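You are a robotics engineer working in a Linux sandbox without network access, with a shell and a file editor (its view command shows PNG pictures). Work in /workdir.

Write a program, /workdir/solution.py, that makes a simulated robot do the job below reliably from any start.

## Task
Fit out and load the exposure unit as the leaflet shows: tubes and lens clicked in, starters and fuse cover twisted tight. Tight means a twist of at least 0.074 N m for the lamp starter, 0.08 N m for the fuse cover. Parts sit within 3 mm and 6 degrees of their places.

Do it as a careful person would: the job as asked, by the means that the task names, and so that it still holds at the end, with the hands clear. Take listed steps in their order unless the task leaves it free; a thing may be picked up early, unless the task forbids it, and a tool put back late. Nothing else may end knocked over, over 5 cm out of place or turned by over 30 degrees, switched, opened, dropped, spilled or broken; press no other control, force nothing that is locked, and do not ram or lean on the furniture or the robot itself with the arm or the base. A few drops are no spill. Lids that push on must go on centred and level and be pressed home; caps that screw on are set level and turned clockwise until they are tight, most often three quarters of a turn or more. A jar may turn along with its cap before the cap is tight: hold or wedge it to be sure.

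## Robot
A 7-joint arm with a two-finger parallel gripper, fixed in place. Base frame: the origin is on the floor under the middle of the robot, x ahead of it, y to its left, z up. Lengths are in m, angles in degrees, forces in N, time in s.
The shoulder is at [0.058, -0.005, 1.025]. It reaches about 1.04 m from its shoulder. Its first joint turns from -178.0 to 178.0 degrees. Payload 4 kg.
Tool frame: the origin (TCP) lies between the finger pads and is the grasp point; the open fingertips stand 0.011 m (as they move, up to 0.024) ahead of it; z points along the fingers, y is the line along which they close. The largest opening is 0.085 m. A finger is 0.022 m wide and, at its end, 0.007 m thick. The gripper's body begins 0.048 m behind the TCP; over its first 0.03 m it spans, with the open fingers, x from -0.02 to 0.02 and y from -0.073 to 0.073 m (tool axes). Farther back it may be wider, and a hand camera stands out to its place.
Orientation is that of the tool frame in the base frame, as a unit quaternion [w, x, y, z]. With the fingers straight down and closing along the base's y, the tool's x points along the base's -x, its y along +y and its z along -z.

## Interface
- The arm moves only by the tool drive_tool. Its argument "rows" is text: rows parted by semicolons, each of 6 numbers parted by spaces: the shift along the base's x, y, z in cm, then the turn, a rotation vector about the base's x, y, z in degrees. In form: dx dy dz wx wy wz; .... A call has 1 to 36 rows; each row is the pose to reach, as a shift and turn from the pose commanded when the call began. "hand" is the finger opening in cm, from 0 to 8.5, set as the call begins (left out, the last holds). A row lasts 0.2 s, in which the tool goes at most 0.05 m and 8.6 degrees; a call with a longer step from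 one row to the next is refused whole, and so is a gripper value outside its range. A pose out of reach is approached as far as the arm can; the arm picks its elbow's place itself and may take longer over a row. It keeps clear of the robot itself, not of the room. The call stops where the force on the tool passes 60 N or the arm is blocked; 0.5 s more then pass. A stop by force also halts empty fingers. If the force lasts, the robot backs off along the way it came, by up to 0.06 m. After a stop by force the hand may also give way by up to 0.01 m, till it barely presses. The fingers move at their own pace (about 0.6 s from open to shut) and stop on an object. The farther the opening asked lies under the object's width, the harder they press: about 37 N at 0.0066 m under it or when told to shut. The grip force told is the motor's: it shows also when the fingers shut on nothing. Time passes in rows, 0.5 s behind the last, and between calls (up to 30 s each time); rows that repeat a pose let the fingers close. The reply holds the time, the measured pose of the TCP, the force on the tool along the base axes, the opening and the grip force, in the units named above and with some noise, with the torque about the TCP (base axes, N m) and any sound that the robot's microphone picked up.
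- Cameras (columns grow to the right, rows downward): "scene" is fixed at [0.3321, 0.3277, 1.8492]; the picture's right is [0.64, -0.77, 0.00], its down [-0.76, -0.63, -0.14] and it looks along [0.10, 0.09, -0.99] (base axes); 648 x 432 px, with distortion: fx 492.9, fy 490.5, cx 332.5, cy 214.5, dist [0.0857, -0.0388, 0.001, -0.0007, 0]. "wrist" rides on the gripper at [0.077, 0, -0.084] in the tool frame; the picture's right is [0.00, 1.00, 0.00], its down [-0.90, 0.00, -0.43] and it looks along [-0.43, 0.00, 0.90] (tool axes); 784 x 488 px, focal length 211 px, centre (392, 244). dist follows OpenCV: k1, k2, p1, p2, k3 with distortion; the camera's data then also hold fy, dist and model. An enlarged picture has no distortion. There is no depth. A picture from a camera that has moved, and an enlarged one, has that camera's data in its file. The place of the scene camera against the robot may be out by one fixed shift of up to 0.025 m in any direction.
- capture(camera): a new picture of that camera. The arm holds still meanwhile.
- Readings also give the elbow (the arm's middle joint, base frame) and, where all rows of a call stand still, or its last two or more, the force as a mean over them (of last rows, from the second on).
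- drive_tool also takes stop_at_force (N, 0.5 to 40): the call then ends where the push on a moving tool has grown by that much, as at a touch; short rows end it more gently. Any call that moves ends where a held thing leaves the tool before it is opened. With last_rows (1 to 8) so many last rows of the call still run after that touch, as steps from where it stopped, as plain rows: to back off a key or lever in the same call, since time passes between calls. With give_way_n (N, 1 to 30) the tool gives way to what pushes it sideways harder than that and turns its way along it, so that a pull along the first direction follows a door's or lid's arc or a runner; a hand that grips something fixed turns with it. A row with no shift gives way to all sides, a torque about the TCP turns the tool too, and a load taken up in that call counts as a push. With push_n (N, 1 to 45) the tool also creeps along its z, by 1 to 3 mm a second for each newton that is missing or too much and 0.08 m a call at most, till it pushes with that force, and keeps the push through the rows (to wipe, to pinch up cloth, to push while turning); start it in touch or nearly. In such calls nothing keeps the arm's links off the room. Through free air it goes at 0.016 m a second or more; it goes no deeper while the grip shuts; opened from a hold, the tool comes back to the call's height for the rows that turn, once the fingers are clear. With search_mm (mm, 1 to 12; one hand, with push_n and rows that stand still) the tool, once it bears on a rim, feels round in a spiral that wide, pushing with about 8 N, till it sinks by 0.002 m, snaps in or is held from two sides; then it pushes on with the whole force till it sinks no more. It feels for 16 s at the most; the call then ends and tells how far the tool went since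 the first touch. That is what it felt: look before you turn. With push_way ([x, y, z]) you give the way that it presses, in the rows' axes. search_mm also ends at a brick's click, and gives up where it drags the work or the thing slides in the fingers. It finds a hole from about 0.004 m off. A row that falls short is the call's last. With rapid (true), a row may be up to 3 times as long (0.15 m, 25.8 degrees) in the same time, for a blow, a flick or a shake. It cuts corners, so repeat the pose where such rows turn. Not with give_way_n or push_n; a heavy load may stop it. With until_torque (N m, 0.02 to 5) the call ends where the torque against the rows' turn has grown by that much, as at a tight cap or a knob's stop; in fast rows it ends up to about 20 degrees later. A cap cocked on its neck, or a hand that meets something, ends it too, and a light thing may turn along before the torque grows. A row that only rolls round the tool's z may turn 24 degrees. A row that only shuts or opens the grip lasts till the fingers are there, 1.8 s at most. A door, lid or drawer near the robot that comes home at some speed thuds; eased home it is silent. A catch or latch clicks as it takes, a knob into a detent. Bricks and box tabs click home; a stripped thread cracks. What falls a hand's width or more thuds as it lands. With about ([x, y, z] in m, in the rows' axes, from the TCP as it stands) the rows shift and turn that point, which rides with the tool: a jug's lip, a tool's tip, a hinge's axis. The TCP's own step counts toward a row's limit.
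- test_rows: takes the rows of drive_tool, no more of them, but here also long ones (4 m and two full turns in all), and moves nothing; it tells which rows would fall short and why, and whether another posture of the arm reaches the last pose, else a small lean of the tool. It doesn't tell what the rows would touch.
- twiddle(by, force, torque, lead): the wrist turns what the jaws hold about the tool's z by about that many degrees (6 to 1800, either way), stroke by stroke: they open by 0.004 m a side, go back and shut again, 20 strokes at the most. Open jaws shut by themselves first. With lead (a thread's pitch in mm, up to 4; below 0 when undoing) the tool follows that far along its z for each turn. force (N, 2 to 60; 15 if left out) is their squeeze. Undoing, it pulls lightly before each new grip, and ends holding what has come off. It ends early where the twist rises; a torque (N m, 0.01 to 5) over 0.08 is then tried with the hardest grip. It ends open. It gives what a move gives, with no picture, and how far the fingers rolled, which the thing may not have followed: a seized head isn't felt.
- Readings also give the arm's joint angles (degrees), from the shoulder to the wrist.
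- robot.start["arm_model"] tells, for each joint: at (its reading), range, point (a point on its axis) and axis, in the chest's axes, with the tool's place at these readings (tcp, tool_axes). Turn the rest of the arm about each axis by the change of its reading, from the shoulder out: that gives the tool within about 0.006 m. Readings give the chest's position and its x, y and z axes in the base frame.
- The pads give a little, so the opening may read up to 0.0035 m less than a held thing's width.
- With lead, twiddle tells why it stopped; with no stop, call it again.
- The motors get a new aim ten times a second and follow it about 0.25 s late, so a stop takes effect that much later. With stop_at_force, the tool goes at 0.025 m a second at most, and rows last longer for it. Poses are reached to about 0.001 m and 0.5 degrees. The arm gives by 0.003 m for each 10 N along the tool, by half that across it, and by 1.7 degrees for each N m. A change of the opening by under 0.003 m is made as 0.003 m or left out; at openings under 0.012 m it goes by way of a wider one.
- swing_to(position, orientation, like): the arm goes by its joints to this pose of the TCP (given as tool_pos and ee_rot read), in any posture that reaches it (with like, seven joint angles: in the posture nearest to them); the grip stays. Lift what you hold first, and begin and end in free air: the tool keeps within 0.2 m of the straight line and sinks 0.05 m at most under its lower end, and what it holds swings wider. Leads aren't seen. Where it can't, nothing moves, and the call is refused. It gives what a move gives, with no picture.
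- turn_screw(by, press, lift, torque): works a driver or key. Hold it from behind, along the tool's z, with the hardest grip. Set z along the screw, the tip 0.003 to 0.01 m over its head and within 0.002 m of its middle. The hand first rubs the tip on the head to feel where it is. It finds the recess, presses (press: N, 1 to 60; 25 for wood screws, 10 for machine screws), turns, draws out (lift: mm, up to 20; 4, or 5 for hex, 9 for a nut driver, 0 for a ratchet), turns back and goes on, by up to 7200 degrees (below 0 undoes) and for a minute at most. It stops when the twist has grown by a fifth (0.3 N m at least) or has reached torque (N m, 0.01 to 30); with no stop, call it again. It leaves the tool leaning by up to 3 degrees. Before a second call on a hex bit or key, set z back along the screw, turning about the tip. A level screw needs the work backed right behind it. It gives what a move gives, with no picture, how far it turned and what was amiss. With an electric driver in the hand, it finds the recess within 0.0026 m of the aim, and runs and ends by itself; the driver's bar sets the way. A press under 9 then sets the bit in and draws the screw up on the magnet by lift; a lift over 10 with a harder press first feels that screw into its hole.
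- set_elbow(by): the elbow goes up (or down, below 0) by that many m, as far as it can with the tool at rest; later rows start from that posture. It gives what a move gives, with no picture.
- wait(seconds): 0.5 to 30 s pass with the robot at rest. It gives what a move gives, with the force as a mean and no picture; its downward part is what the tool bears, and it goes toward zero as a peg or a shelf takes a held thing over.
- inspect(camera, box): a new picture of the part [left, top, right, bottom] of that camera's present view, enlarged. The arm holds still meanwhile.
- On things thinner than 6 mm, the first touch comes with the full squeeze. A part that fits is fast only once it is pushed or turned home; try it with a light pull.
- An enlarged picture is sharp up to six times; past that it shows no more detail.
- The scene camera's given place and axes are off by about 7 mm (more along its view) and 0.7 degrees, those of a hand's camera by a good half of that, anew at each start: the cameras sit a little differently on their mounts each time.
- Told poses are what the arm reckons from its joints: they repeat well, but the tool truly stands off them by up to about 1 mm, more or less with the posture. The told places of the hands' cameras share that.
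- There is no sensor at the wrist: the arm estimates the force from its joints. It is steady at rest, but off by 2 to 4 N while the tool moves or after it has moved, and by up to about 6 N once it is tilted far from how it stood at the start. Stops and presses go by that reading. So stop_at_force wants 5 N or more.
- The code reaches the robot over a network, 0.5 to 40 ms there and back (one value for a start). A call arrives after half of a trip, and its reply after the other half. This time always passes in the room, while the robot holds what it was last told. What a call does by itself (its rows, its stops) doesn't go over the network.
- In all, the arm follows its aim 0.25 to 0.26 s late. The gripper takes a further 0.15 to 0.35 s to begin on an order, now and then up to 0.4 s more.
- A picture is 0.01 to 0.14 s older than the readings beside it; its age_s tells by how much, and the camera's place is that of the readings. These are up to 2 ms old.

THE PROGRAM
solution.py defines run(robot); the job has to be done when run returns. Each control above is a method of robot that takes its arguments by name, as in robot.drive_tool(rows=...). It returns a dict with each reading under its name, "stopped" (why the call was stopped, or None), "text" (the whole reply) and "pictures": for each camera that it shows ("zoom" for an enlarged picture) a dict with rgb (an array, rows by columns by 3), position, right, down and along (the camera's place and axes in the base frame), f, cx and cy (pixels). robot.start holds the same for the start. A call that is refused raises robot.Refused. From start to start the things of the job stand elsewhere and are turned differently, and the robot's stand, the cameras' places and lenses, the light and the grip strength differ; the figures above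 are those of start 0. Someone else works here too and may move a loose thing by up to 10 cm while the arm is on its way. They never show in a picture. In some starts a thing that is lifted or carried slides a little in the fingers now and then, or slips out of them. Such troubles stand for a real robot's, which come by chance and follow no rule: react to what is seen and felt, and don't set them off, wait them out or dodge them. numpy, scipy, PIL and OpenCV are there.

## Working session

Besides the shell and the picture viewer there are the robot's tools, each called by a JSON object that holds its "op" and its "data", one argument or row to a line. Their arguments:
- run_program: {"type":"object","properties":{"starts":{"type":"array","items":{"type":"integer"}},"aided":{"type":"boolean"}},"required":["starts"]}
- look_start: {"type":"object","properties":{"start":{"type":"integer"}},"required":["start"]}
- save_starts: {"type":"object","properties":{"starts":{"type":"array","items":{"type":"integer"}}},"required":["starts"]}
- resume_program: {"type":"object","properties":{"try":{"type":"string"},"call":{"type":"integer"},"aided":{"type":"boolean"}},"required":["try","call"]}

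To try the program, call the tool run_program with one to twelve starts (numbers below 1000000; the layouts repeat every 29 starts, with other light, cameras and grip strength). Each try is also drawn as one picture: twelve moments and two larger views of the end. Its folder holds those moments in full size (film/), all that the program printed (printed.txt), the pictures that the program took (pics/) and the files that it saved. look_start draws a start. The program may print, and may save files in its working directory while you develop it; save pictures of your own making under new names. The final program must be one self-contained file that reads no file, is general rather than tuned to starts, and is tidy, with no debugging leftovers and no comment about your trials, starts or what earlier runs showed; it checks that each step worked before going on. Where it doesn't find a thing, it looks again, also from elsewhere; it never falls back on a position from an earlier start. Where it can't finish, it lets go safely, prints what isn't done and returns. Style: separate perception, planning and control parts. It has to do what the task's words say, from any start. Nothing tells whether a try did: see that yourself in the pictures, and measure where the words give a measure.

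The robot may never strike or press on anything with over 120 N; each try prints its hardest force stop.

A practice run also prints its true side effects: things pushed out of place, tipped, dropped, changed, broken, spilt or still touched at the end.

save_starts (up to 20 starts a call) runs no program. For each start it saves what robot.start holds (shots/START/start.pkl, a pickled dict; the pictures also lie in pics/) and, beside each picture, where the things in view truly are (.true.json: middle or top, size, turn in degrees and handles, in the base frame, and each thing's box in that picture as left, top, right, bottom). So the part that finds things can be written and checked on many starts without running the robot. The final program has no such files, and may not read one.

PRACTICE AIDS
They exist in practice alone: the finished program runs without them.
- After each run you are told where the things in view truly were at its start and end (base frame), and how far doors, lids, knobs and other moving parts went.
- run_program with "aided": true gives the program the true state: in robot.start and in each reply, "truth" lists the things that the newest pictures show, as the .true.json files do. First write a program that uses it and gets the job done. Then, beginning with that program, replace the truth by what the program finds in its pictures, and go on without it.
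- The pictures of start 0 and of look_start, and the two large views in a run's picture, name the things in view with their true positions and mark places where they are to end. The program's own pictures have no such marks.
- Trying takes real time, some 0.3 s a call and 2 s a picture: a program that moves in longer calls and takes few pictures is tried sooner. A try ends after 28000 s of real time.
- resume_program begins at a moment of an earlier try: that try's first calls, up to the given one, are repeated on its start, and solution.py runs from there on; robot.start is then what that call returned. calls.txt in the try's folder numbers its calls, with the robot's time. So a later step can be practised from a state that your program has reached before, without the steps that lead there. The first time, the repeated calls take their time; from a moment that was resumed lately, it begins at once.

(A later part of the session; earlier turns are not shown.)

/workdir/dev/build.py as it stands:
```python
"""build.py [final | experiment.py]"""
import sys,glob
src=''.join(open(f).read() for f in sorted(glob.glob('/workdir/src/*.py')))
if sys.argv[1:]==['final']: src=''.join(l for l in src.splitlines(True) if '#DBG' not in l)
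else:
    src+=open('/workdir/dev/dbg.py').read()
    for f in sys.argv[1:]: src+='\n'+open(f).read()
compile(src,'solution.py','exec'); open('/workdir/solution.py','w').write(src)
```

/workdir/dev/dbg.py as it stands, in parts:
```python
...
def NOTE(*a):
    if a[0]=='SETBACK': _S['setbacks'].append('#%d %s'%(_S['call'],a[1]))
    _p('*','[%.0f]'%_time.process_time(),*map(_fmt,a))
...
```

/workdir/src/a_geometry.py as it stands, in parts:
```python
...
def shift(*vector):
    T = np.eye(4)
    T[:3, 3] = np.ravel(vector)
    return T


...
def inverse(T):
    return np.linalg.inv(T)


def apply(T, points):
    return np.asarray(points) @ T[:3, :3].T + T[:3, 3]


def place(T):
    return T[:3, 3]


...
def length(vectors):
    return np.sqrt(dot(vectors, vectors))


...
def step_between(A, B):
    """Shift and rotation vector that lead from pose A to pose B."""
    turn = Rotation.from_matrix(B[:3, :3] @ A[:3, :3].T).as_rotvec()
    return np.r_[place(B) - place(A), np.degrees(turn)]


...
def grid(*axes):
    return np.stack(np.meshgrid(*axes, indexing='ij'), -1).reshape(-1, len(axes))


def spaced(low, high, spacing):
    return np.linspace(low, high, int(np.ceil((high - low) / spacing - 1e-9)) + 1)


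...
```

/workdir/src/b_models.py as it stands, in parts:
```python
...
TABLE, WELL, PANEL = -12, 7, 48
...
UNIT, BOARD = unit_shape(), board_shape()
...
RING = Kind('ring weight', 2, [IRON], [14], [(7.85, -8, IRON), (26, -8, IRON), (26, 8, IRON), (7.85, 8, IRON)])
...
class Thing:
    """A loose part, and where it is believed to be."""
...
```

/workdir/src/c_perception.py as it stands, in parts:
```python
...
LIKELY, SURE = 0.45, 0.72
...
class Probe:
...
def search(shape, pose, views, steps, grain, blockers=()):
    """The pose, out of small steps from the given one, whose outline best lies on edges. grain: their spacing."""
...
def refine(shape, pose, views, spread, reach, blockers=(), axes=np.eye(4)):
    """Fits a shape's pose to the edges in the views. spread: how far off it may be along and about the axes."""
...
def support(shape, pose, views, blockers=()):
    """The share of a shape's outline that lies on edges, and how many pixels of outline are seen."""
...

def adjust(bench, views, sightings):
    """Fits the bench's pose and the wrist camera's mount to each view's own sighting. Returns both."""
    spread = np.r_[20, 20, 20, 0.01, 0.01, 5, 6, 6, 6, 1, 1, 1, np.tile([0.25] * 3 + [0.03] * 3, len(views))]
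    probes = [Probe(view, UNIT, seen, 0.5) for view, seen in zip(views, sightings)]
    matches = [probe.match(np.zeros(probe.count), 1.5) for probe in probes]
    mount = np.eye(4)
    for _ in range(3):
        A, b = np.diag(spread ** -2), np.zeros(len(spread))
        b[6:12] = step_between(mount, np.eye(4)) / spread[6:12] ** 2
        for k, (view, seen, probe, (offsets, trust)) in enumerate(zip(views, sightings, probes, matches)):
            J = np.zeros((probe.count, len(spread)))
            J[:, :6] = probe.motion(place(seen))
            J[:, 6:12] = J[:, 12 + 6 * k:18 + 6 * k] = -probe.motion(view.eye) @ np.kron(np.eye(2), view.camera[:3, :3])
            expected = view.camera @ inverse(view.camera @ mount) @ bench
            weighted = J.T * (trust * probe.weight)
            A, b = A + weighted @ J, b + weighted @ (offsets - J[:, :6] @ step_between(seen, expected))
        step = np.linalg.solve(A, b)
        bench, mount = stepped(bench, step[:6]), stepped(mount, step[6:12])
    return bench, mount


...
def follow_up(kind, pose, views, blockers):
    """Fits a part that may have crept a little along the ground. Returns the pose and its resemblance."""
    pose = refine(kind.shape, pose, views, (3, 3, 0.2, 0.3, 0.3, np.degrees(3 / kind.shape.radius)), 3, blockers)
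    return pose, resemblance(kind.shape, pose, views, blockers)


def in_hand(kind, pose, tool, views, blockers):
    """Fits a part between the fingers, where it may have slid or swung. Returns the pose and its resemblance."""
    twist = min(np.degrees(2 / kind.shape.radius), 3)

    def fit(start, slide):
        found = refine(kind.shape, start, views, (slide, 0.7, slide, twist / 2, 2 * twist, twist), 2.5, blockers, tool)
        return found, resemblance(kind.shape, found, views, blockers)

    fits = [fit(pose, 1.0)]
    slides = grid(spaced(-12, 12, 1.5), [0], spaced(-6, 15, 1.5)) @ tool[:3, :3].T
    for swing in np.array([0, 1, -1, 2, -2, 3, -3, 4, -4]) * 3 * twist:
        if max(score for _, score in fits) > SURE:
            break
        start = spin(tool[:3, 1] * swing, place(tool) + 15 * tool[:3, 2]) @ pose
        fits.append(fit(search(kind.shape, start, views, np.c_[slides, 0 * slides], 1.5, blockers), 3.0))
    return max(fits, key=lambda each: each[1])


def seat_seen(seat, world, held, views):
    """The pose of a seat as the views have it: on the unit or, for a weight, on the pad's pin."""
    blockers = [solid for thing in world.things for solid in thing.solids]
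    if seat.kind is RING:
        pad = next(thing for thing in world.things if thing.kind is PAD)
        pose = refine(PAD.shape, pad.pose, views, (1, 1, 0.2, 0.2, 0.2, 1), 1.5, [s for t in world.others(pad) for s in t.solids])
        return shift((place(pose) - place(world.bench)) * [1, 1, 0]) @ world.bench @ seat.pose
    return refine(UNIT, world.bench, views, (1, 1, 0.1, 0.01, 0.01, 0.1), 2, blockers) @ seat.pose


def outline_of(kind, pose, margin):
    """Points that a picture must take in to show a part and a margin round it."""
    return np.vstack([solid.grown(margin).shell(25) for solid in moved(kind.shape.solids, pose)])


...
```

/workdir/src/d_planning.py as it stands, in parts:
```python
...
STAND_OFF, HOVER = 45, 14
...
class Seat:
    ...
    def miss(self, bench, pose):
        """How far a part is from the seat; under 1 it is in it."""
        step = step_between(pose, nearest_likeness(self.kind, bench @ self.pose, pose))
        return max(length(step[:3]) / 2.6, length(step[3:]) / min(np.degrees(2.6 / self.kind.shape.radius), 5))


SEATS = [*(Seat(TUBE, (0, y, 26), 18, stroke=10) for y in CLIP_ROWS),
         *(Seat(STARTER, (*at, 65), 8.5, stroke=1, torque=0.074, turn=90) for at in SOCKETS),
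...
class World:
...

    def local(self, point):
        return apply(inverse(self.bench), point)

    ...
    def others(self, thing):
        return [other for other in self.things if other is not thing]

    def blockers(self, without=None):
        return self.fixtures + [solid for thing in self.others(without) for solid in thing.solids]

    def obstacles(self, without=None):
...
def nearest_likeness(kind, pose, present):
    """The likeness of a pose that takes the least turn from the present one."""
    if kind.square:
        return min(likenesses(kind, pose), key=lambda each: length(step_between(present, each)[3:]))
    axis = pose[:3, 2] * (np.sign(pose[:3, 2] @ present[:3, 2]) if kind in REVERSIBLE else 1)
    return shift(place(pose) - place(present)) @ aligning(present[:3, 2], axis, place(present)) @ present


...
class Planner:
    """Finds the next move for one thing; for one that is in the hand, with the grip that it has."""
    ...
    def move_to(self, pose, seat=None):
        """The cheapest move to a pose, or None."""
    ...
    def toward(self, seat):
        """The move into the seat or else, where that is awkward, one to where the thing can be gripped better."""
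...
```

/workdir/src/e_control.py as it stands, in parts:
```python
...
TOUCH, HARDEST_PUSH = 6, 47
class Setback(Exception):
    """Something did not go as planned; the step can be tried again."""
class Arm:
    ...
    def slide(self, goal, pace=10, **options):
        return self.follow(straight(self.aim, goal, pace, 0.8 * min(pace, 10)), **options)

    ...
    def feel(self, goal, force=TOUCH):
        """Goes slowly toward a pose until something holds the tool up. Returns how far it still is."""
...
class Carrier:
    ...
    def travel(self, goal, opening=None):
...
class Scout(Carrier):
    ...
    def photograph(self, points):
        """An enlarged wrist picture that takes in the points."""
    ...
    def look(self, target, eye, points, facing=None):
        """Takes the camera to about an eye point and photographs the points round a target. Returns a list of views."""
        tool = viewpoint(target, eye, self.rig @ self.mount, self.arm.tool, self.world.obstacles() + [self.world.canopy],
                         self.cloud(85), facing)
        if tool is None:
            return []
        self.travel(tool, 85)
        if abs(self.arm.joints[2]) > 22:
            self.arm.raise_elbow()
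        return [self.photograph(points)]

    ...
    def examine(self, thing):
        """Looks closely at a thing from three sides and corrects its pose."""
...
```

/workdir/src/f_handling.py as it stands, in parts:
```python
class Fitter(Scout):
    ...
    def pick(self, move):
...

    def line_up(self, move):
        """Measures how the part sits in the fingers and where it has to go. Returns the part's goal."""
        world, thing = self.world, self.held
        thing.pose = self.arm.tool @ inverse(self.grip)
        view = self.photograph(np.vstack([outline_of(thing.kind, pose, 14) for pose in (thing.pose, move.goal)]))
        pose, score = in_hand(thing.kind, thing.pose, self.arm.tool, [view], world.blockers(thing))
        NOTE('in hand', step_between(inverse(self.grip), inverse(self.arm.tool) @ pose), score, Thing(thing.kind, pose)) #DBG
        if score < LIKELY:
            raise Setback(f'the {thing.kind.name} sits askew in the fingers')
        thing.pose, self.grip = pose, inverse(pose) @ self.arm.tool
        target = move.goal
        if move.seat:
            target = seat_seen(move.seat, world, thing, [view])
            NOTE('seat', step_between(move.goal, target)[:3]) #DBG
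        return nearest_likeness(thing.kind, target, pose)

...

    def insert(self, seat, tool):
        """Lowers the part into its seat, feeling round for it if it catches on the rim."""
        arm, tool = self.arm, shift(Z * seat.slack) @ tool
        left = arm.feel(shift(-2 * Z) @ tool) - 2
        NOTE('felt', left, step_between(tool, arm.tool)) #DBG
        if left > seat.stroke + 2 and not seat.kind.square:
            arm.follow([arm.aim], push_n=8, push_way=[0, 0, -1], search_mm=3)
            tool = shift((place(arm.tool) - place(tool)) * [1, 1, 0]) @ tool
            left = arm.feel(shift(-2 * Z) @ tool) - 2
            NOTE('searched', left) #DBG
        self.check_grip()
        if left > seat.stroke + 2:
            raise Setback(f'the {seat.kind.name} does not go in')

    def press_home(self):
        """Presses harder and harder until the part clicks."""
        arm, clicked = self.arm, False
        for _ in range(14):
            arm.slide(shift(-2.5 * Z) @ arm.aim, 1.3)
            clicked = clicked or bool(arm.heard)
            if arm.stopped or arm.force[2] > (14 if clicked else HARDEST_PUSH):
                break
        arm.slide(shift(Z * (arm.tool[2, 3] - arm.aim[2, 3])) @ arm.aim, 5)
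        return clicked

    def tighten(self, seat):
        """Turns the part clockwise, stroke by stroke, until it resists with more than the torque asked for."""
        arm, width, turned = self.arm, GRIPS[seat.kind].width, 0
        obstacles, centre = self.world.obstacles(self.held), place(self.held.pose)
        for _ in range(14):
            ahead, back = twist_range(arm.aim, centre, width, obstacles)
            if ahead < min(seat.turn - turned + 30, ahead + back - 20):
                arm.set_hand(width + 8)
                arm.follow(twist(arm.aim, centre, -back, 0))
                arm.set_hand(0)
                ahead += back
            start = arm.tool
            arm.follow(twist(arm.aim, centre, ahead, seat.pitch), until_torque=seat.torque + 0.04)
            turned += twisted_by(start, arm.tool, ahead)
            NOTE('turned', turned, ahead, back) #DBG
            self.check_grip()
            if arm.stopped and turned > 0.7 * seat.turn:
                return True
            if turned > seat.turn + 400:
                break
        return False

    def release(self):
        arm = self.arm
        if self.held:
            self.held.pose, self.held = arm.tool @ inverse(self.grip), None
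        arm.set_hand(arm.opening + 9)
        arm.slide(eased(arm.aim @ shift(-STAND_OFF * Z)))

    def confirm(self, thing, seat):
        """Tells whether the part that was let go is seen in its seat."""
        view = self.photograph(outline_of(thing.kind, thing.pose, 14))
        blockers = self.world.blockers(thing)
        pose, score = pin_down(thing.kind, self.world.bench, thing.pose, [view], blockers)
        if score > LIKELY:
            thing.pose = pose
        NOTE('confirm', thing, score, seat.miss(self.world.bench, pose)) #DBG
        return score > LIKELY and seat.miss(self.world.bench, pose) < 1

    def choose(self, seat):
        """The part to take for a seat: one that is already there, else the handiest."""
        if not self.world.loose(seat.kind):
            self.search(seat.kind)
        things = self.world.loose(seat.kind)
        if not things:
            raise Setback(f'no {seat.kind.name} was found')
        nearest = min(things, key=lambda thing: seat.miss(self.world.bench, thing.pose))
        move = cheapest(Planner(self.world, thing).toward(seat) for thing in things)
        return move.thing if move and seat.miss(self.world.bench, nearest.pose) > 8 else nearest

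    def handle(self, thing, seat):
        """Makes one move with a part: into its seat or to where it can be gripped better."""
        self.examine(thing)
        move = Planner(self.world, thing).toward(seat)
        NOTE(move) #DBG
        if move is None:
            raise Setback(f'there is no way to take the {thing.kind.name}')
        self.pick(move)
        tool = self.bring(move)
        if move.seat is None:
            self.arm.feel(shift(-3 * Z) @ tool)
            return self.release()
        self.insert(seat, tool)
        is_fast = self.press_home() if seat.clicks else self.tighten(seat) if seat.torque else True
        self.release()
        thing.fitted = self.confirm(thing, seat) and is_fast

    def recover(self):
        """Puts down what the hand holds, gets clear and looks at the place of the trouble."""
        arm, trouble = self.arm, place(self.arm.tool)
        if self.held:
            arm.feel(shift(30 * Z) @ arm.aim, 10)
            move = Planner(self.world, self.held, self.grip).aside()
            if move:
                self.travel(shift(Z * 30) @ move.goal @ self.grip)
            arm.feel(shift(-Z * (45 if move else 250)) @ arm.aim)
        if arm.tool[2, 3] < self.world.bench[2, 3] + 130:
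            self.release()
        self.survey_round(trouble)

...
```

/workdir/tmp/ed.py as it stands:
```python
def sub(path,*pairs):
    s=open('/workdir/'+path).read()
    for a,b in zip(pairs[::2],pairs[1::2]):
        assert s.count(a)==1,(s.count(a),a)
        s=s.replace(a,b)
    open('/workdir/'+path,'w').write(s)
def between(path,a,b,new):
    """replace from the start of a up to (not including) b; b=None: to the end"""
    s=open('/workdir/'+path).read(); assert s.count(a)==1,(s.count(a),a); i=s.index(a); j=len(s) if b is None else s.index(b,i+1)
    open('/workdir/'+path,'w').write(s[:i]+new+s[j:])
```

```bash
cd /workdir; cat > dev/L <<'E'
#!/bin/bash
# L run from to : compact log between calls ; notes only with N=1
f=$(ls -d /workdir/runs/$1 | tail -1)/log.txt
awk -v a=${2:-0} -v b=${3:-99999} -v n=${N:-0} '/^ +#[0-9]+/{c=substr($1,2)+0; if(n)next} c>=a&&c<=b{sub(/^ +#/,"#"); if(n)printf "#%d ",c; print}' $f | sed -E 's/ +/ /g; s/\[ /[/g; s/ \]/]/g; s/the force on the tool changed by as much as was asked/FORCE/; s/\* \[[0-9]+\]/*/' | cut -c1-${W:-230}
E
chmod +x dev/L; dev/L '014*' 40 110
```

```text
#40 t72 [-435.2 -261.7 198.3] F [-0.3 0.8 1.8] T [-0.15, -0.16, 0.04] w85.2 g0 [81 28 -36 95 29 69 -82]
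#41 t74 [-435.2 -262.2 198.1] F [-0.4 0.3 2.4] T [0.01, -0.07, -0.05] w85.2 g0 [88 26 -26 96 24 67 -77] out of reach, approached as far as the arm can: row 1
#42 pic 13
#43 t76 [-435.6 -66.1 197.4] F [-1.6 2.1 1.2] T [-0.29, -0.26, -0.05] w85.2 g0 [77 41 -21 69 27 75 -56]
#44 pic 14
#45 t78 [-236.8 -66.2 197.9] F [0. 1.8 -1.] T [-0.3, -0.05, 0.01] w85.2 g0 [55 27 -21 94 25 60 -41]
#46 pic 15
#47 t81 [-38.5 -66.1 197.4] F [0.6 1.2 1.] T [-0.28, 0.12, -0.11] w85.2 g0 [29 22 -20 102 21 51 -14]
#48 pic 16
#49 t83 [160.1 -66. 198.1] F [-0.6 1.5 1.4] T [-0.21, -0.1, 0.01] w85.2 g0 [6 28 -18 92 16 51 15]
#50 pic 17
#51 t86 [358.2 -66.1 197.4] F [-2.1 0.1 1.] T [0.09, -0.29, 0.0] w85.2 g0 [-8 43 -18 65 14 62 36]
#52 pic 18
#53 t88 [548.6 -71.2 191.8] F [-0.5 0.3 2.2] T [-0.06, 0.02, -0.11] w85.2 g0 [-18 58 -19 39 13 61 52]
#54 pic 19
* survey 
 <top [-254.5 13.1 16.2] ax 0.0/0.2 s0.86 err [-0. 0.8 -0.6] true tilt 0 yaw 0>
 <screen [335.9 30.4 13.] ax 0.0/0.0 s0.91 err [0.7 0.4 -0.7] true tilt 0 yaw 0>
 <pad [494.6 -148.6 37.] ax 0.0/15.9 s0.86 err [0.8 0.8 -0.7] true tilt 0 yaw -74>
 <tube [136.3 -139.2 11.7] ax [1. 0. -0.] s0.93 err [0.3 0.7 -1.1] true tilt 4 yaw 0>
 <tube [136.3 -186.2 12.3] ax [1. 0. 0.01] s0.91 err [0.2 0.4 -0.4] true tilt 4 yaw 0>
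 <tube [-34.1 -139.2 11.9] ax [1. 0. 0.01] s0.90 err [-0.5 1. -0.9] true tilt 4 yaw 0>
 <tube [-34.2 -186.4 11.9] ax [1. -0. 0.01] s0.89 err [-0.6 0.5 -0.9] true tilt 4 yaw 0>
 <weight [-274.3 -155.4 8.] ax [0. 0. 1.] s0.95 err [-0.3 0.7 -0.9] true tilt 0 yaw 0>
 <weight [-346.4 -189.6 8.] ax [0. 0. 1.] s0.90 err [-0.2 0.5 -0.9] true tilt 0 yaw 5>
 <starter [292.1 -195.5 10.5] ax [0.98 0.18 -0.] s0.89 err [0.4 0.8 -1.2] true tilt 90 yaw 128>
 <starter [254.2 -83.4 10.5] ax [-0.38 0.92 0.] s0.88 err [0.2 0.5 -1.2] true tilt 90 yaw 11>
 <starter [237.2 -187.6 10.5] ax [-0.51 -0.86 0.] s0.86 err [-0.1 1. -1.2] true tilt 90 yaw 88>
 <starter [331.3 -141.2 10.5] ax [-0.78 -0.62 0.] s0.85 err [0. 1.3 -1.2] true tilt 90 yaw 105>
 <lens [-211.8 -155.8 10.8] ax [-0.19 -0.18 0.96] s0.64 err [-0.7 -0.5 -0.1] true tilt 0 yaw 0>
 <cover [-348.4 -125.2 15.] ax [0. 0. 1.] s0.75 err [-0. 0.6 -0.9] true tilt 0 yaw -160>
 <fuse [-154.2 -119.9 19.] ax [0. 0. 1.] s0.81 err [-0.3 0.6 -0.8] true tilt 0 yaw 0>
* SEAT lamp tube 0
#55 t101 [69. -285.7 172.8] F [-1.1 0.9 0.4] T [-0.09, -0.21, 0.03] w85.2 g0 [-6 1 -18 134 5 34 -7]
#56 pic 20
#57 t103 [166.4 -258.3 169.8] F [-0.7 0. -0.5] T [0.07, -0.11, 0.17] w85.2 g0 [-19 27 -16 99 -4 67 17]
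#58 pic 21
#59 t106 [46.5 -182. 174.8] F [-1.8 -0.5 0.4] T [0.14, -0.33, 0.11] w85.2 g0 [17 28 -14 96 11 73 -25]
#60 pic 22
* examined <tube [136.3 -186.2 12.3] ax [1. 0. 0.01] s0.91 err [0.2 0.4 -0.4] true tilt 4 yaw 0> <tube [136.2 -186.3 12.5] ax [-1. 0. -0.] s0.88 err [0.1 0.3 -0.2] true tilt 4 yaw 0> <tube [136.2 -186.3 12.6] ax [1. -0. 0.] s0.88 
* move lamp tube cost 0.5 tilt 0->15 goal [-0. 60. 26.] seat grip [19.4 0. 0.] q7 -55->-74
#61 t111 [136.5 -186.1 77.] F [-3.3 -0.5 1.5] T [0.19, -0.56, -0.02] w39.6 g0 [10 31 0 111 0 38 -55]
#62 pic 23
* stand-off [0.26 -0.26 -0.02 -0.06 -0.05 -0.01] 0.86
#63 t112 [136.5 -186.1 68.7] F [0. -0.2 1.2] T [0.08, -0.1, 0.05] w39.6 g0 [10 32 0 112 0 36 -55]
#64 t115 [136. -186.2 32.2] F [-0.3 1.6 -0.6] T [-0.17, -0.19, -0.03] w39.6 g0 [11 36 0 113 0 30 -55]
#65 t116 [136. -186.4 32.3] F [-0.8 0.8 -0.6] T [-0.13, -0.25, 0.01] w16.1 g36 [11 36 0 113 0 30 -55]
#66 t121 [-0.1 54.9 101.8] F [-0.9 -0.5 1.3] T [-0.03, -0.02, -0.05] w15.6 g37 [34 39 -1 90 -3 36 -77]
#67 pic 24
* in hand [0.35 -0.18 -0.11 0.02 -0.82 0.12] 0.77 <tube [0.3 60.1 83.1] ax [1. -0. -0.01] s1.00 err [0.3 0.8 0.4] true tilt 11 yaw 0>
* seat [-0.17 0.62 0.03]
#68 t122 [-1. 55.3 76.8] F [-1.7 -0.5 -0.8] T [0.15, -0.26, 0.02] w15.6 g37 [35 41 0 92 -3 32 -77]
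#69 pic 25
* in hand [-0.31 0.53 -0.16 0. 1.08 0.07] 0.79 <tube [-0.6 59.9 58.2] ax [1. -0.01 0.02] s1.00 err [0.1 -0. 0.4] true tilt 11 yaw 0>
* seat [-0.98 0.94 0.02]
#70 t124 [-1.4 55.2 67.2] F [-1.4 -1. -1.9] T [0.16, -0.28, -0.01] w15.6 g37 [33 42 -2 92 -4 31 -76]
#71 t126 [-0.9 55.3 45.6] F [-0.3 -0.2 0.5] T [0.02, -0.12, 0.0] w15.6 g37 [33 44 -1 93 -4 28 -76] stopped in row 9: FORCE; the commanded pose now lies on the row's line, as far along as the tool got
#72 t127 [-0.8 55.5 45.6] F [-1.5 -0.3 1.] T [-0.17, -0.31, -0.05] w15.6 g37 [33 44 -1 92 -4 29 -76] stopped in row 1: FORCE; the commanded pose now lies on the row's line, as far along as the tool got
* felt 0.94 [0.41 -0.25 0.94 -0.38 0.09 -0.08]
#73 t128 [-0.7 55.5 45.6] F [-0.9 -1. 3.6] T [0.19, 0.15, 0.1] w15.6 g38 [33 44 -1 92 -4 29 -76]
#74 t129 [-0.7 55.5 45.5] F [-2.6 -2.2 6.6] T [0.07, -0.18, -0.06] w15.6 g37 [33 44 -1 92 -4 28 -76]
#75 t130 [-0.7 55.5 45.5] F [-3.4 -3.2 10.4] T [0.14, -0.06, 0.12] w15.6 g37 [33 44 -1 93 -4 28 -76]
#76 t131 [-0.7 55.5 45.5] F [-4.6 -4.2 14.6] T [0.1, -0.05, 0.1] w15.6 g36 [33 44 -1 93 -4 28 -76]
#77 t132 [-0.6 55.4 45.4] F [-6. -5.2 18.2] T [0.17, 0.02, 0.21] w15.6 g37 [33 44 -1 93 -4 28 -76] heard: snap
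#78 t133 [-0.2 55. 45.6] F [0.8 -2.5 -1.3] T [0.33, -0.2, 0.17] w15.6 g37 [33 44 -1 93 -4 28 -76]
#79 t134 [-1.1 55.8 45.8] F [0.3 0.9 -0.7] T [-0.04, -0.1, 0.02] w24.5 g0 [33 44 -2 92 -4 29 -75]
#80 t136 [-0.7 43.7 89.2] F [-2. -0.5 -0.2] T [0.1, -0.28, 0.04] w24.5 g0 [33 39 -1 93 -4 33 -75]
#81 pic 26
* confirm <tube [0.6 60.2 27.] ax [1. 0. -0.01] s0.88 err [0.6 0.9 0.2] true tilt 10 yaw 0> 0.94 0.47
* SEAT lamp tube 1
#82 t140 [-52.7 -272.9 186.7] F [-1.1 0.5 0.7] T [0.05, -0.22, 0.0] w85.2 g0 [14 2 -21 127 0 51 0]
#83 pic 27
#84 t142 [11.5 -241.6 179.4] F [-1.3 1.7 -0.6] T [-0.19, 0.01, 0.15] w85.2 g0 [-4 25 -17 107 -10 71 27]
#85 pic 28
#86 t145 [-105. -220.9 176.9] F [-1.7 -1.1 0.8] T [0.25, -0.29, 0.11] w85.2 g0 [52 23 -9 107 16 72 -34]
#87 pic 29
* examined <tube [-34.2 -186.4 11.9] ax [1. -0. 0.01] s0.89 err [-0.6 0.5 -0.9] true tilt 5 yaw 0> <tube [-34.2 -186.6 13.1] ax [1. -0. -0.] s0.84 err [-0.6 0.3 0.3] true tilt 5 yaw 0> <tube [-34.2 -186.6 13.1] ax [1. -0. -0.] s0.
* move lamp tube cost 0.4 tilt 7->15 goal [0. -60. 26.] seat grip [19.4 0. 0.] q7 97->-81
#88 t151 [-34.4 -178.6 76.4] F [-0.2 -1. 2.6] T [0.2, -0.06, 0.12] w40.3 g0 [12 35 -33 114 25 48 74]
#89 pic 30
* stand-off [0.18 0.23 -0.03 0.07 0.07 -0.11] 0.91
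#90 t152 [-34.3 -179.3 69.] F [-1.2 0.5 0.8] T [0.11, -0.19, 0.13] w40.3 g0 [12 35 -33 114 26 46 74]
#91 t155 [-34.9 -183.9 31.8] F [-0.4 -0.6 0.8] T [0.26, -0.11, 0.21] w40.3 g0 [15 39 -30 117 30 40 70]
#92 t156 [-35. -184. 31.8] F [0.2 -0.5 0.7] T [0.21, -0.02, 0.2] w16.1 g37 [15 39 -30 117 30 40 70]
#93 t164 [-0.4 -54.7 101.1] F [0. 1.8 0.7] T [-0.16, -0.03, 0.14] w16.1 g37 [42 44 13 80 -6 71 -74]
#94 pic 31
* in hand [-0.49 0.04 -0.1 0.01 -0.27 0.12] 0.75 <tube [-0.8 -59.6 82.4] ax [-1. 0. -0.] s1.00 err [0.4 -0.1 -0.4] true tilt 18 yaw -180>
* seat [-0.66 0.54 0.04]
#95 t166 [-0.8 -55.3 76.7] F [0.8 -0.3 0.8] T [0.03, -0.01, 0.01] w16.1 g37 [42 46 13 81 -6 68 -74]
#96 pic 32
* in hand [0.08 -0.34 0.17 0.02 -0.28 -0.09] 0.85 <tube [-1.2 -59.9 57.7] ax [-1. 0. 0.01] s1.00 err [0.8 0.3 -0.1] true tilt 18 yaw -180>
* seat [-0.29 0.13 -0.01]
#97 t166 [-0.3 -55.3 66.9] F [-0.8 -0.4 1.2] T [0.15, -0.12, 0.13] w16.1 g37 [42 47 13 82 -6 66 -74]
#98 t169 [-0.3 -55.5 45.6] F [-1.2 -0.2 2.6] T [0.15, -0.28, 0.24] w16.1 g37 [42 49 12 83 -6 63 -74] stopped in row 9: FORCE; the commanded pose now lies on the row's line, as far along as the tool got
#99 t170 [-0.3 -55.1 45.5] F [-0.7 -0.6 6.9] T [0.23, -0.03, 0.16] w16.1 g37 [42 49 12 82 -6 64 -74]
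* felt 0.53 [0.12 0.39 0.52 -0.12 0.26 -0.07]
#100 t171 [-0.3 -54.8 45.5] F [-0.7 -1.3 12.4] T [0.27, 0.04, 0.17] w16.1 g37 [42 49 12 82 -6 64 -74]
#101 t172 [-0.3 -54.8 45.5] F [-1.8 -1.7 16.3] T [0.1, -0.01, 0.14] w16.1 g36 [42 49 12 82 -6 64 -74]
#102 t173 [0.6 -55.1 45.6] F [-3. -2.2 21.6] T [-0.01, 0.15, 0.17] w16.1 g37 [42 49 12 82 -6 64 -74] heard: snap
#103 t174 [0.5 -55.2 45.6] F [2.3 0.8 2.2] T [0.09, -0.04, 0.14] w16.1 g37 [42 49 12 82 -6 64 -74]
#104 t175 [-0. -56. 45.5] F [-1.5 -0.2 2.2] T [0.19, -0.17, 0.13] w25.7 g0 [42 49 12 82 -6 64 -74]
#105 t176 [-0.8 -44.3 89.3] F [-0.3 0.5 -0.1] T [0.02, -0.12, 0.11] w25.7 g0 [42 47 13 78 -6 71 -75]
#106 pic 33
* confirm <tube [0.3 -59.9 26.7] ax [-1. 0. -0.01] s0.84 err [0.8 0.3 -0.1] true tilt 18 yaw -180> 0.91 0.29
* SEAT lamp tube 2
#107 t181 [76.1 -243. 172.5] F [-0.2 -1.1 0.] T [0.26, -0.13, 0.07] w85.2 g0 [20 5 3 128 5 35 -6]
#108 pic 34
#109 t183 [170.2 -208.4 167.7] F [-3. 0.4 1.2] T [0.01, -0.58, -0.04] w85.2 g0 [-4 30 -1 93 -11 70 22]
#110 pic 35
```

```bash
cd /workdir; W=200 dev/L '014*' 113 150; N=1 W=150 dev/L '014*' 150 260 | grep -E "confirm|move"
```

```text
#113 t191 [135.9 -148.3 76.] F [-2. 0.6 0.1] T [-0.02, -0.29, -0.14] w28.8 g0 [17 31 9 112 -17 32 -40]
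#114 pic 37
* stand-off [-0.05 0.17 0.02 -0.05 -0.05 0.03] 0.86
#115 t192 [136.1 -146.9 68.6] F [-0.8 1.3 0.1] T [-0.19, -0.12, 0.0] w28.8 g0 [17 32 9 112 -18 31 -40]
#116 t195 [136. -142.3 31.4] F [-0.5 1. 1.3] T [-0.05, -0.01, 0.04] w28.8 g0 [15 37 7 113 -19 26 -38]
#117 t196 [135.9 -142.3 31.4] F [-0.5 1.2 1.3] T [-0.06, -0.01, 0.03] w15.6 g37 [15 37 7 113 -19 26 -38]
#118 t200 [0.1 17.4 102.5] F [-0.3 3.4 0.] T [-0.54, -0.04, 0.05] w15.6 g37 [42 39 13 90 -14 46 -68]
#119 pic 38
* in hand [0.18 -0.08 -0.84 0. -0.19 0.05] 0.63 <tube [0.3 19.9 84.] ax [1. -0. -0.] s1.00 err [0.3 0.2 0.3] true tilt 5 yaw 0>
* seat [0.25 0.06 0.05]
#120 t202 [-0.6 17.4 76.5] F [-0.1 0.5 0.] T [-0.03, -0.04, 0.04] w15.6 g37 [42 41 12 91 -14 42 -68]
#121 pic 39
* in hand [0.39 -0.09 0.42 0.02 -0.12 0.07] 0.74 <tube [0.1 20. 57.6] ax [1. -0. -0.] s1.00 err [-0. 0.3 -0.2] true tilt 5 yaw 0>
* seat [-0.7 0.81 0.04]
#122 t203 [-2.1 17.3 66.4] F [-0.9 1. 0.6] T [-0.17, -0.16, -0.14] w15.6 g37 [42 42 12 91 -14 41 -68]
#123 t205 [-1.4 17.8 45.5] F [-0.3 -1.7 5.4] T [0.3, 0.08, 0.01] w15.6 g36 [41 44 12 92 -15 38 -67]
* felt 0.59 [0.46 0.01 0.6 -0.03 0.06 0.06]
#124 t206 [-1.4 17.8 45.5] F [-1.6 -2.9 8.7] T [0.17, -0.2, 0.07] w15.6 g37 [42 44 12 92 -15 38 -67]
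#125 t207 [-1.4 17.8 45.5] F [-2.9 -3.8 12.2] T [0.18, -0.21, 0.08] w15.6 g37 [42 44 12 92 -15 38 -67]
#126 t208 [-1.4 17.8 45.5] F [-4.5 -4.7 17.3] T [0.13, -0.17, 0.08] w15.6 g37 [42 44 12 92 -15 38 -67]
#127 t209 [-1.4 17.8 45.5] F [-5.5 -5.6 20.6] T [0.18, -0.12, 0.13] w15.6 g36 [41 44 12 92 -15 38 -67] heard: snap
#128 t210 [-0.5 17.7 45.6] F [1.1 -2.7 0.1] T [0.27, -0.31, 0.07] w15.6 g37 [41 44 12 92 -15 38 -67]
#129 t211 [-2.1 17.4 45.4] F [-0.9 0. -0.6] T [-0.02, -0.18, -0.03] w24.5 g0 [42 44 12 92 -15 38 -67]
#130 t212 [-2.3 11.6 90.6] F [-1.5 0.4 0.6] T [-0.14, -0.28, 0.02] w24.5 g0 [42 39 13 92 -14 43 -68]
#131 pic 40
* confirm <tube [0.2 20.6 24.3] ax [1. 0. -0.04] s0.81 err [0.1 0.9 -2.4] true tilt 5 yaw 0> 0.82 1.04
#132 t217 [-5.4 -127.3 144.1] F [0.1 0.4 1.3] T [-0.14, -0.08, -0.05] w85.2 g0 [57 16 16 127 32 22 -36]
#133 pic 41
#134 t220 [45.7 -33.3 191.1] F [0.3 -0.8 -0.6] T [0.1, 0.15, -0.01] w85.2 g0 [11 47 -15 62 -9 90 14]
#135 pic 42
#136 t222 [-70.8 -14.7 188.7] F [-0.3 1.3 2.] T [0.09, -0.18, 0.16] w85.2 g0 [50 46 -3 62 16 92 -19]
#137 pic 43
* examined <tube [0.2 20.6 24.3] ax [1. 0. -0.04] s0.81 err [0.1 0.9 -2.4] true tilt 5 yaw 0> <tube [-0.8 20.1 27.2] ax [1. 0. 0.] s0.86 err [-0.9 0.4 0.4] true tilt 5 yaw 0> <tube [0.3 20.1 27.2] ax 
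* move lamp tube cost 0.1 tilt 7->7 goal [0. 20. 26.] seat grip [19.4 0. 0.] q7 -77->-77
#138 t229 [0.1 11.5 91.3] F [-1.3 1.4 0.2] T [-0.21, -0.19, 0.04] w40.3 g0 [39 39 8 91 -10 43 -71]
#139 pic 44
* stand-off [0.1 -0.08 0.03 0.06 0.06 0.01] 0.80
#140 t229 [-0.6 12.3 83.2] F [-1.6 0.4 1.2] T [-0.03, -0.29, -0.06] w40.3 g0 [39 40 8 92 -10 42 -71]
#141 t232 [0.3 18.2 46.1] F [-2.7 -1.1 0.2] T [0.12, -0.36, 0.06] w40.3 g0 [39 44 8 92 -11 38 -70]
#142 t234 [0.2 17.7 46.3] F [-1.7 -1. -0.6] T [0.14, -0.23, 0.1] w15.6 g36 [39 44 8 92 -11 38 -70]
#143 t236 [-0.6 17.4 102.6] F [-0.7 0.4 -0.3] T [-0.04, -0.06, 0.1] w15.6 g37 [40 39 9 90 -10 45 -72] heard: pop
#144 pic 45
* in hand [-0.28 -0.16 0.05 0.02 -0.93 -0.04] 0.68 <tube [-0.8 20. 83.3] ax [1. 0. -0.01] s1.00 err [0.6 0.3 0.5] true tilt 4 yaw 0>
* seat [-0.92 -0.74 0.06]
#145 t237 [-0.2 15.7 77.2] F [-1.8 -1.3 -1.] T [0.26, -0.27, -0.08] w15.6 g37 [40 41 9 91 -10 41 -72]
#146 pic 46
* in hand [0.04 0.07 0.46 0.01 0.18 0.21] 0.72 <tube [-0.2 18.4 57.4] ax [1. 0. 0.] s1.00 err [-0.2 0.1 -0.4] true tilt 4 yaw 0>
* seat [-1.31 -0.34 0.02]
#147 t238 [-0.7 16.1 67.5] F [1. 1. 0.6] T [-0.23, 0.1, 0.06] w15.6 g36 [40 42 9 92 -10 40 -71]
#148 t240 [-1. 16.4 46.1] F [-1.6 -0.6 4.6] T [0.1, 0.17, 0.13] w15.6 g37 [39 44 8 93 -11 37 -70]
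* felt 0.28 [-0.07 0.35 0.28 0.34 0.36 0.21]
#149 t242 [-1. 16.4 46.] F [-2.7 -1.4 8.9] T [0.04, 0.2, 0.16] w15.6 g36 [39 44 8 93 -11 37 -70]
#150 t242 [-1.1 16.4 46.] F [-4. -2.3 12.3] T [-0.01, 0.15, 0.14] w15.6 g37 [39 44 8 93 -11 37 -70]
#156 * confirm <tube [-2.5 18.8 24.2] ax [1. 0.01 -0.05] s0.90 err [-1.2 0.5 -2.6] true tilt 4 yaw 0> 0.80 1.35
#162 * move lamp tube cost 0.1 tilt 0->7 goal [0. 20. 26.] seat grip [19.4 0. 0.] q7 -79->-77
#184 * confirm <tube [-0.8 17.2 27.1] ax [-1. -0.01 -0.] s0.92 err [0.6 0.3 0.3] true tilt 4 yaw 1> 0.81 1.20
#191 * move lamp tube cost 0.0 tilt 0->7 goal [0. 20. 26.] seat grip [19.4 0. 0.] q7 -79->-77
#215 * confirm <tube [-3.5 17.1 23.9] ax [-1. -0.02 0.05] s0.93 err [-1.5 0.9 -2.9] true tilt 14 yaw 1> 0.80 1.94
#223 * move lamp tube cost 0.0 tilt 0->7 goal [0. 20. 26.] seat grip [19.4 0. 0.] q7 -79->-77
#250 * confirm <tube [-1.5 16.2 27.] ax [-1. -0.02 0.] s0.91 err [0.5 0. 0.2] true tilt 21 yaw 1> 0.79 1.63
#257 * move lamp tube cost 0.0 tilt 0->7 goal [0. 20. 26.] seat grip [19.4 0. 0.] q7 -79->-77
```

```bash
cd /workdir/tmp; cat > e.py <<'E'
from ed import *
sub('src/d_planning.py',"(0, y, 26), 18, stroke=10)","(0, y, 26.5), 18, stroke=1)",
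"    def local(self, point):",'''    def shift_bench(self, bench):
        """Takes a new pose for the unit, and the fitted parts along with it."""
        for thing in self.things:
            if thing.fitted:
                thing.pose = bench @ inverse(self.bench) @ thing.pose
        self.bench = bench

    def local(self, point):''')
sub('src/c_perception.py',"def adjust(",'''def track_unit(bench, views, blockers):
    """The unit's pose after it may have been nudged along the board."""
    fits = []
    for span in (0, 6, 25):
        across = spaced(-span, span, max(span / 8, 1))
        start = search(UNIT, bench, views, grid(across, across, [0], [0], [0], across / 3), max(span / 8, 1), blockers)
        found = refine(UNIT, start, views, (2, 2, 0.01, 0.001, 0.001, 0.7), 2 + span / 10, blockers)
        fits.append((support(UNIT, found, views, blockers)[0] - span / 500, found))
    return max(fits, key=lambda fit: fit[0])[1]


def adjust(''',
"""        fits.append(fit(search(kind.shape, start, views, np.c_[slides, 0 * slides], 1.5, blockers), 3.0))
    return max(fits, key=lambda each: each[1])
""","""        found, score = fit(search(kind.shape, start, views, np.c_[slides, 0 * slides], 1.5, blockers), 3.0)
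        fits.append((found, score - 0.06))
    return max(fits, key=lambda each: each[1])
""","(1, 1, 0.1, 0.01, 0.01, 0.1), 2, blockers) @ seat.pose","(1, 1, 0.02, 0.01, 0.01, 0.1), 1.5, blockers) @ seat.pose")
sub('src/e_control.py',"abs(self.arm.joints[2]) > 22","abs(self.arm.joints[2]) > 35")
between('src/f_handling.py','    def line_up(','    def insert(','''    def line_up(self, move, is_near):
        """Measures how the part sits in the fingers and where it has to go. Returns the part's goal."""
        world, thing = self.world, self.held
        points = [outline_of(thing.kind, pose, 14) for pose in (thing.pose, move.goal)]
        if move.seat and not is_near:
            points.append(apply(world.bench, grid([-110, 210], [-110, 110], [PANEL])))
        view = self.photograph(np.vstack(points))
        pose, score = in_hand(thing.kind, thing.pose, self.arm.tool, [view], world.blockers(thing))
        NOTE('in hand', step_between(inverse(self.grip), inverse(self.arm.tool) @ pose), score, Thing(thing.kind, pose)) #DBG
        if score > LIKELY:
            thing.pose, self.grip = pose, inverse(pose) @ self.arm.tool
        elif is_near:
            raise Setback(f'the {thing.kind.name} sits askew in the fingers')
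        if move.seat and not is_near:
            old = world.bench #DBG
            world.shift_bench(track_unit(world.bench, [view], world.parts()))
            NOTE('unit', step_between(old, world.bench)[[0, 1, 5]], support(UNIT, world.bench, [view], world.parts())[0]) #DBG
        target = seat_seen(move.seat, world, [view]) if move.seat else move.goal
        NOTE('seat', step_between(move.goal, target)[:3]) #DBG
        return nearest_likeness(thing.kind, target, thing.pose)

    def bring(self, move):
        """Carries the part to just over its goal. Returns the tool's pose for the part at the goal."""
        depth, goal = move.seat.depth if move.seat else 0, move.goal
        for is_near in (False, True):
            self.travel(shift(Z * (depth + HOVER + (0 if is_near else 25))) @ goal @ self.grip)
            goal = self.line_up(move, is_near)
            if length(step_between(move.grip, self.grip)) > 5:
                move = Planner(self.world, self.held, self.grip).move_to(goal, move.seat)
                if move is None:
                    raise Setback(f'the {self.held.kind.name} has slid in the fingers')
                return self.bring(move)
        self.arm.slide(shift(Z * (depth + 4)) @ goal @ self.grip, 5)
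        return goal @ self.grip

''')
between('src/f_handling.py','    def press_home(','    def tighten(','''    def press_home(self):
        """Presses harder and harder, yielding to sideways forces, until the part clicks."""
        arm, unloaded = self.arm, self.arm.force
        for _ in range(16):
            arm.slide(shift(0.3 * (arm.force - unloaded)[:2].tolist() + [-2.5]) @ arm.aim, 1.5)
            if arm.heard or arm.stopped or arm.force[2] > HARDEST_PUSH:
                break
        clicked = bool(arm.heard)
        arm.slide(shift(place(arm.tool) - place(arm.aim)) @ arm.aim, 5)
        return clicked or bool(arm.heard)

'''.replace("shift(0.3 * (arm.force - unloaded)[:2].tolist() + [-2.5])","shift((arm.force - unloaded) * [0.3, 0.3, 0] - 2.5 * Z)"))
between('src/f_handling.py','    def confirm(','    def choose(','''    def confirm(self, thing, seat):
        """Tells whether the part that was let go is seen in its seat; in doubt it takes a closer look."""
        view = self.photograph(outline_of(thing.kind, thing.pose, 14))
        pose, score = follow_up(thing.kind, nearest_likeness(thing.kind, self.world.bench @ seat.pose, thing.pose), [view],
                                self.world.blockers(thing))
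        NOTE('confirm', Thing(thing.kind, pose, score), seat.miss(self.world.bench, pose)) #DBG
        if score > SURE - 0.1 and seat.miss(self.world.bench, pose) < 0.8:
            thing.pose = pose
        else:
            self.examine(thing)
        return seat.miss(self.world.bench, thing.pose) < 1

''')
between('src/f_handling.py','    def handle(','    def recover(','''    def handle(self, thing, seat):
        """Makes one move with a part: into its seat or to where it can be gripped better."""
        self.examine(thing)
        move = Planner(self.world, thing).toward(seat)
        NOTE(move) #DBG
        if move is None:
            raise Setback(f'there is no way to take the {thing.kind.name}')
        if seat.stroke and seat.miss(self.world.bench, thing.pose) < 1 + seat.stroke / 2.6:
            move.start = nearest_likeness(thing.kind, thing.pose, move.goal)
            self.pick(move)
        else:
            self.pick(move)
            tool = self.bring(move)
            if move.seat is None:
                self.arm.feel(shift(-3 * Z) @ tool)
                return self.release()
            self.insert(seat, tool)
        is_fast = self.press_home() if seat.clicks else self.tighten(seat) if seat.torque else True
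        self.release()
        thing.fitted = self.confirm(thing, seat) and is_fast

''')
sub('src/d_planning.py','''    def blockers(self, without=None):
        return self.fixtures + [solid for thing in self.others(without) for solid in thing.solids]
''','''    def parts(self, without=None):
        return [solid for thing in self.others(without) for solid in thing.solids]

    def blockers(self, without=None):
        return self.fixtures + self.parts(without)
''')
sub('src/c_perception.py',"def seat_seen(seat, world, held, views):","def seat_seen(seat, world, views):","""    blockers = [solid for thing in world.things for solid in thing.solids]
    if seat.kind is RING""","    if seat.kind is RING","[s for t in world.others(pad) for s in t.solids])","world.parts(pad))","1.5, blockers) @ seat.pose","1.5, world.parts()) @ seat.pose")
E
python e.py; cd ..; python dev/build.py
```

```text
(no output)
```

{"op": "run_program", "data": {
  "starts": [10,12],
  "aided": true
}}

```text
start 10: the program ran to its end; ended at 1149 s after 679 calls; force stops 0; side effects: none; picture: runs/015_start10/film.png
truly, at the start (base frame, m): ring weight middle [0.195, 0.386, 0.76], turned -45.0 degrees; ring weight middle [0.12, 0.413, 0.76], turned -40.0 degrees; cartridge fuse middle [0.305, 0.326, 0.771], turned -45.0 degrees; glass top middle [0.328, 0.491, 0.768], turned -45.0 degrees; coated screen middle [0.757, 0.086, 0.765], turned -45.0 degrees; pressure pad middle [0.742, -0.153, 0.789], turned -119.0 degrees; lamp tube middle [0.376, 0.227, 0.764], turned -45.0 degrees; lamp tube middle [0.496, 0.107, 0.764], turned -45.0 degrees; lamp tube middle [0.343, 0.194, 0.764], turned -45.0 degrees; lamp tube middle [0.463, 0.074, 0.764], turned -45.0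 degrees; lamp starter middle [0.619, 0.063, 0.763], turned -34.0 degrees; lamp starter middle [0.632, -0.033, 0.763], turned 60.0 degrees; lamp starter middle [0.533, 0.001, 0.763], turned 43.0 degrees; lamp starter middle [0.566, -0.043, 0.763], turned 83.0 degrees; fuse cover middle [0.164, 0.46, 0.767], turned 155.0 degrees; pilot lens middle [0.24, 0.342, 0.762], turned -45.0 degrees
truly, at the end (base frame, m): ring weight middle [0.499, 0.303, 0.858], turned -105.0 degrees; ring weight middle [0.5, 0.302, 0.842], turned 160.0 degrees; glass top middle [0.499, 0.303, 0.808], turned -45.0 degrees; coated screen middle [0.5, 0.306, 0.816], turned -45.0 degrees; pressure pad middle [0.499, 0.303, 0.843], turned -45.0 degrees; lamp starter middle [0.644, 0.191, 0.817], turned -47.0 degrees; lamp starter middle [0.679, 0.226, 0.817], turned 127.0 degrees; lamp starter middle [0.644, 0.262, 0.817], turned 55.0 degrees; lamp starter middle [0.609, 0.227, 0.817], turned -44.0 degrees; fuse cover middle [0.559, 0.17, 0.83], turned -166.0 degrees; pilot lens middle [0.576, 0.118, 0.81], turned 52.0 degrees; lamp case middle [0.535, 0.266, 0.788], turned -45.0 degrees; lamp board middle [0.503, 0.234, 0.753], turned -45.0 degrees; exposure leaflet middle [0.748, 0.419, 0.873], turned -43.0 degrees
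fitted 16 calls 680 pics 206 cpu 54 | #190 the lamp starter sits askew in the fingers; #285 the lamp starter does not go in; #594 the arm does not get there

start 12: the program ran to its end; ended at 589 s after 438 calls; force stops 0; side effects: none; picture: runs/015_start12/film.png
truly, at the start (base frame, m): ring weight middle [0.466, -0.194, 0.76], turned -127.0 degrees; ring weight middle [0.55, -0.173, 0.76], turned -135.0 degrees; cartridge fuse middle [0.663, -0.233, 0.771], turned 74.0 degrees; glass top middle [0.597, -0.363, 0.768], turned -135.0 degrees; coated screen middle [0.201, -0.863, 0.765], turned 155.0 degrees; pressure pad middle [-0.014, -0.792, 0.789], turned -134.0 degrees; lamp tube middle [0.333, -0.411, 0.764], turned -135.0 degrees; lamp tube middle [0.213, -0.531, 0.764], turned -135.0 degrees; lamp tube middle [0.3, -0.378, 0.764], turned -135.0 degrees; lamp tube middle [0.18, -0.498, 0.764], turned -135.0 degrees; lamp starter middle [0.142, -0.63, 0.769], turned -135.0 degrees; lamp starter middle [0.099, -0.697, 0.763], turned 33.0 degrees; lamp starter middle [0.103, -0.591, 0.769], turned -135.0 degrees; lamp starter middle [0.151, -0.683, 0.763], turned 23.0 degrees; fuse cover middle [0.503, -0.251, 0.767], turned -162.0 degrees; pilot lens middle [0.409, -0.315, 0.762], turned -99.0 degrees
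truly, at the end (base frame, m): ring weight middle [0.467, -0.195, 0.76], turned -127.0 degrees; ring weight middle [0.551, -0.173, 0.76], turned -135.0 degrees; cartridge fuse middle [0.663, -0.233, 0.771], turned 74.0 degrees; glass top middle [0.597, -0.364, 0.768], turned -135.0 degrees; coated screen middle [0.201, -0.863, 0.765], turned 155.0 degrees; pressure pad middle [-0.014, -0.792, 0.789], turned -134.0 degrees; lamp tube middle [0.334, -0.412, 0.764], turned -135.0 degrees; lamp tube middle [0.214, -0.532, 0.764], turned -135.0 degrees; lamp tube middle [0.301, -0.379, 0.764], turned -135.0 degrees; lamp tube middle [0.452, -0.578, 0.778], turned -135.0 degrees; lamp starter middle [0.143, -0.631, 0.769], turned -135.0 degrees; lamp starter middle [0.101, -0.697, 0.762], turned 19.0 degrees; lamp starter middle [0.104, -0.592, 0.769], turned -135.0 degrees; lamp starter middle [0.154, -0.683, 0.762], turned 11.0 degrees; fuse cover middle [0.503, -0.252, 0.767], turned -162.0 degrees; pilot lens middle [0.41, -0.315, 0.762], turned -99.0 degrees
Not done: lamp tube
fitted 0 calls 439 pics 91 cpu 33 |
```

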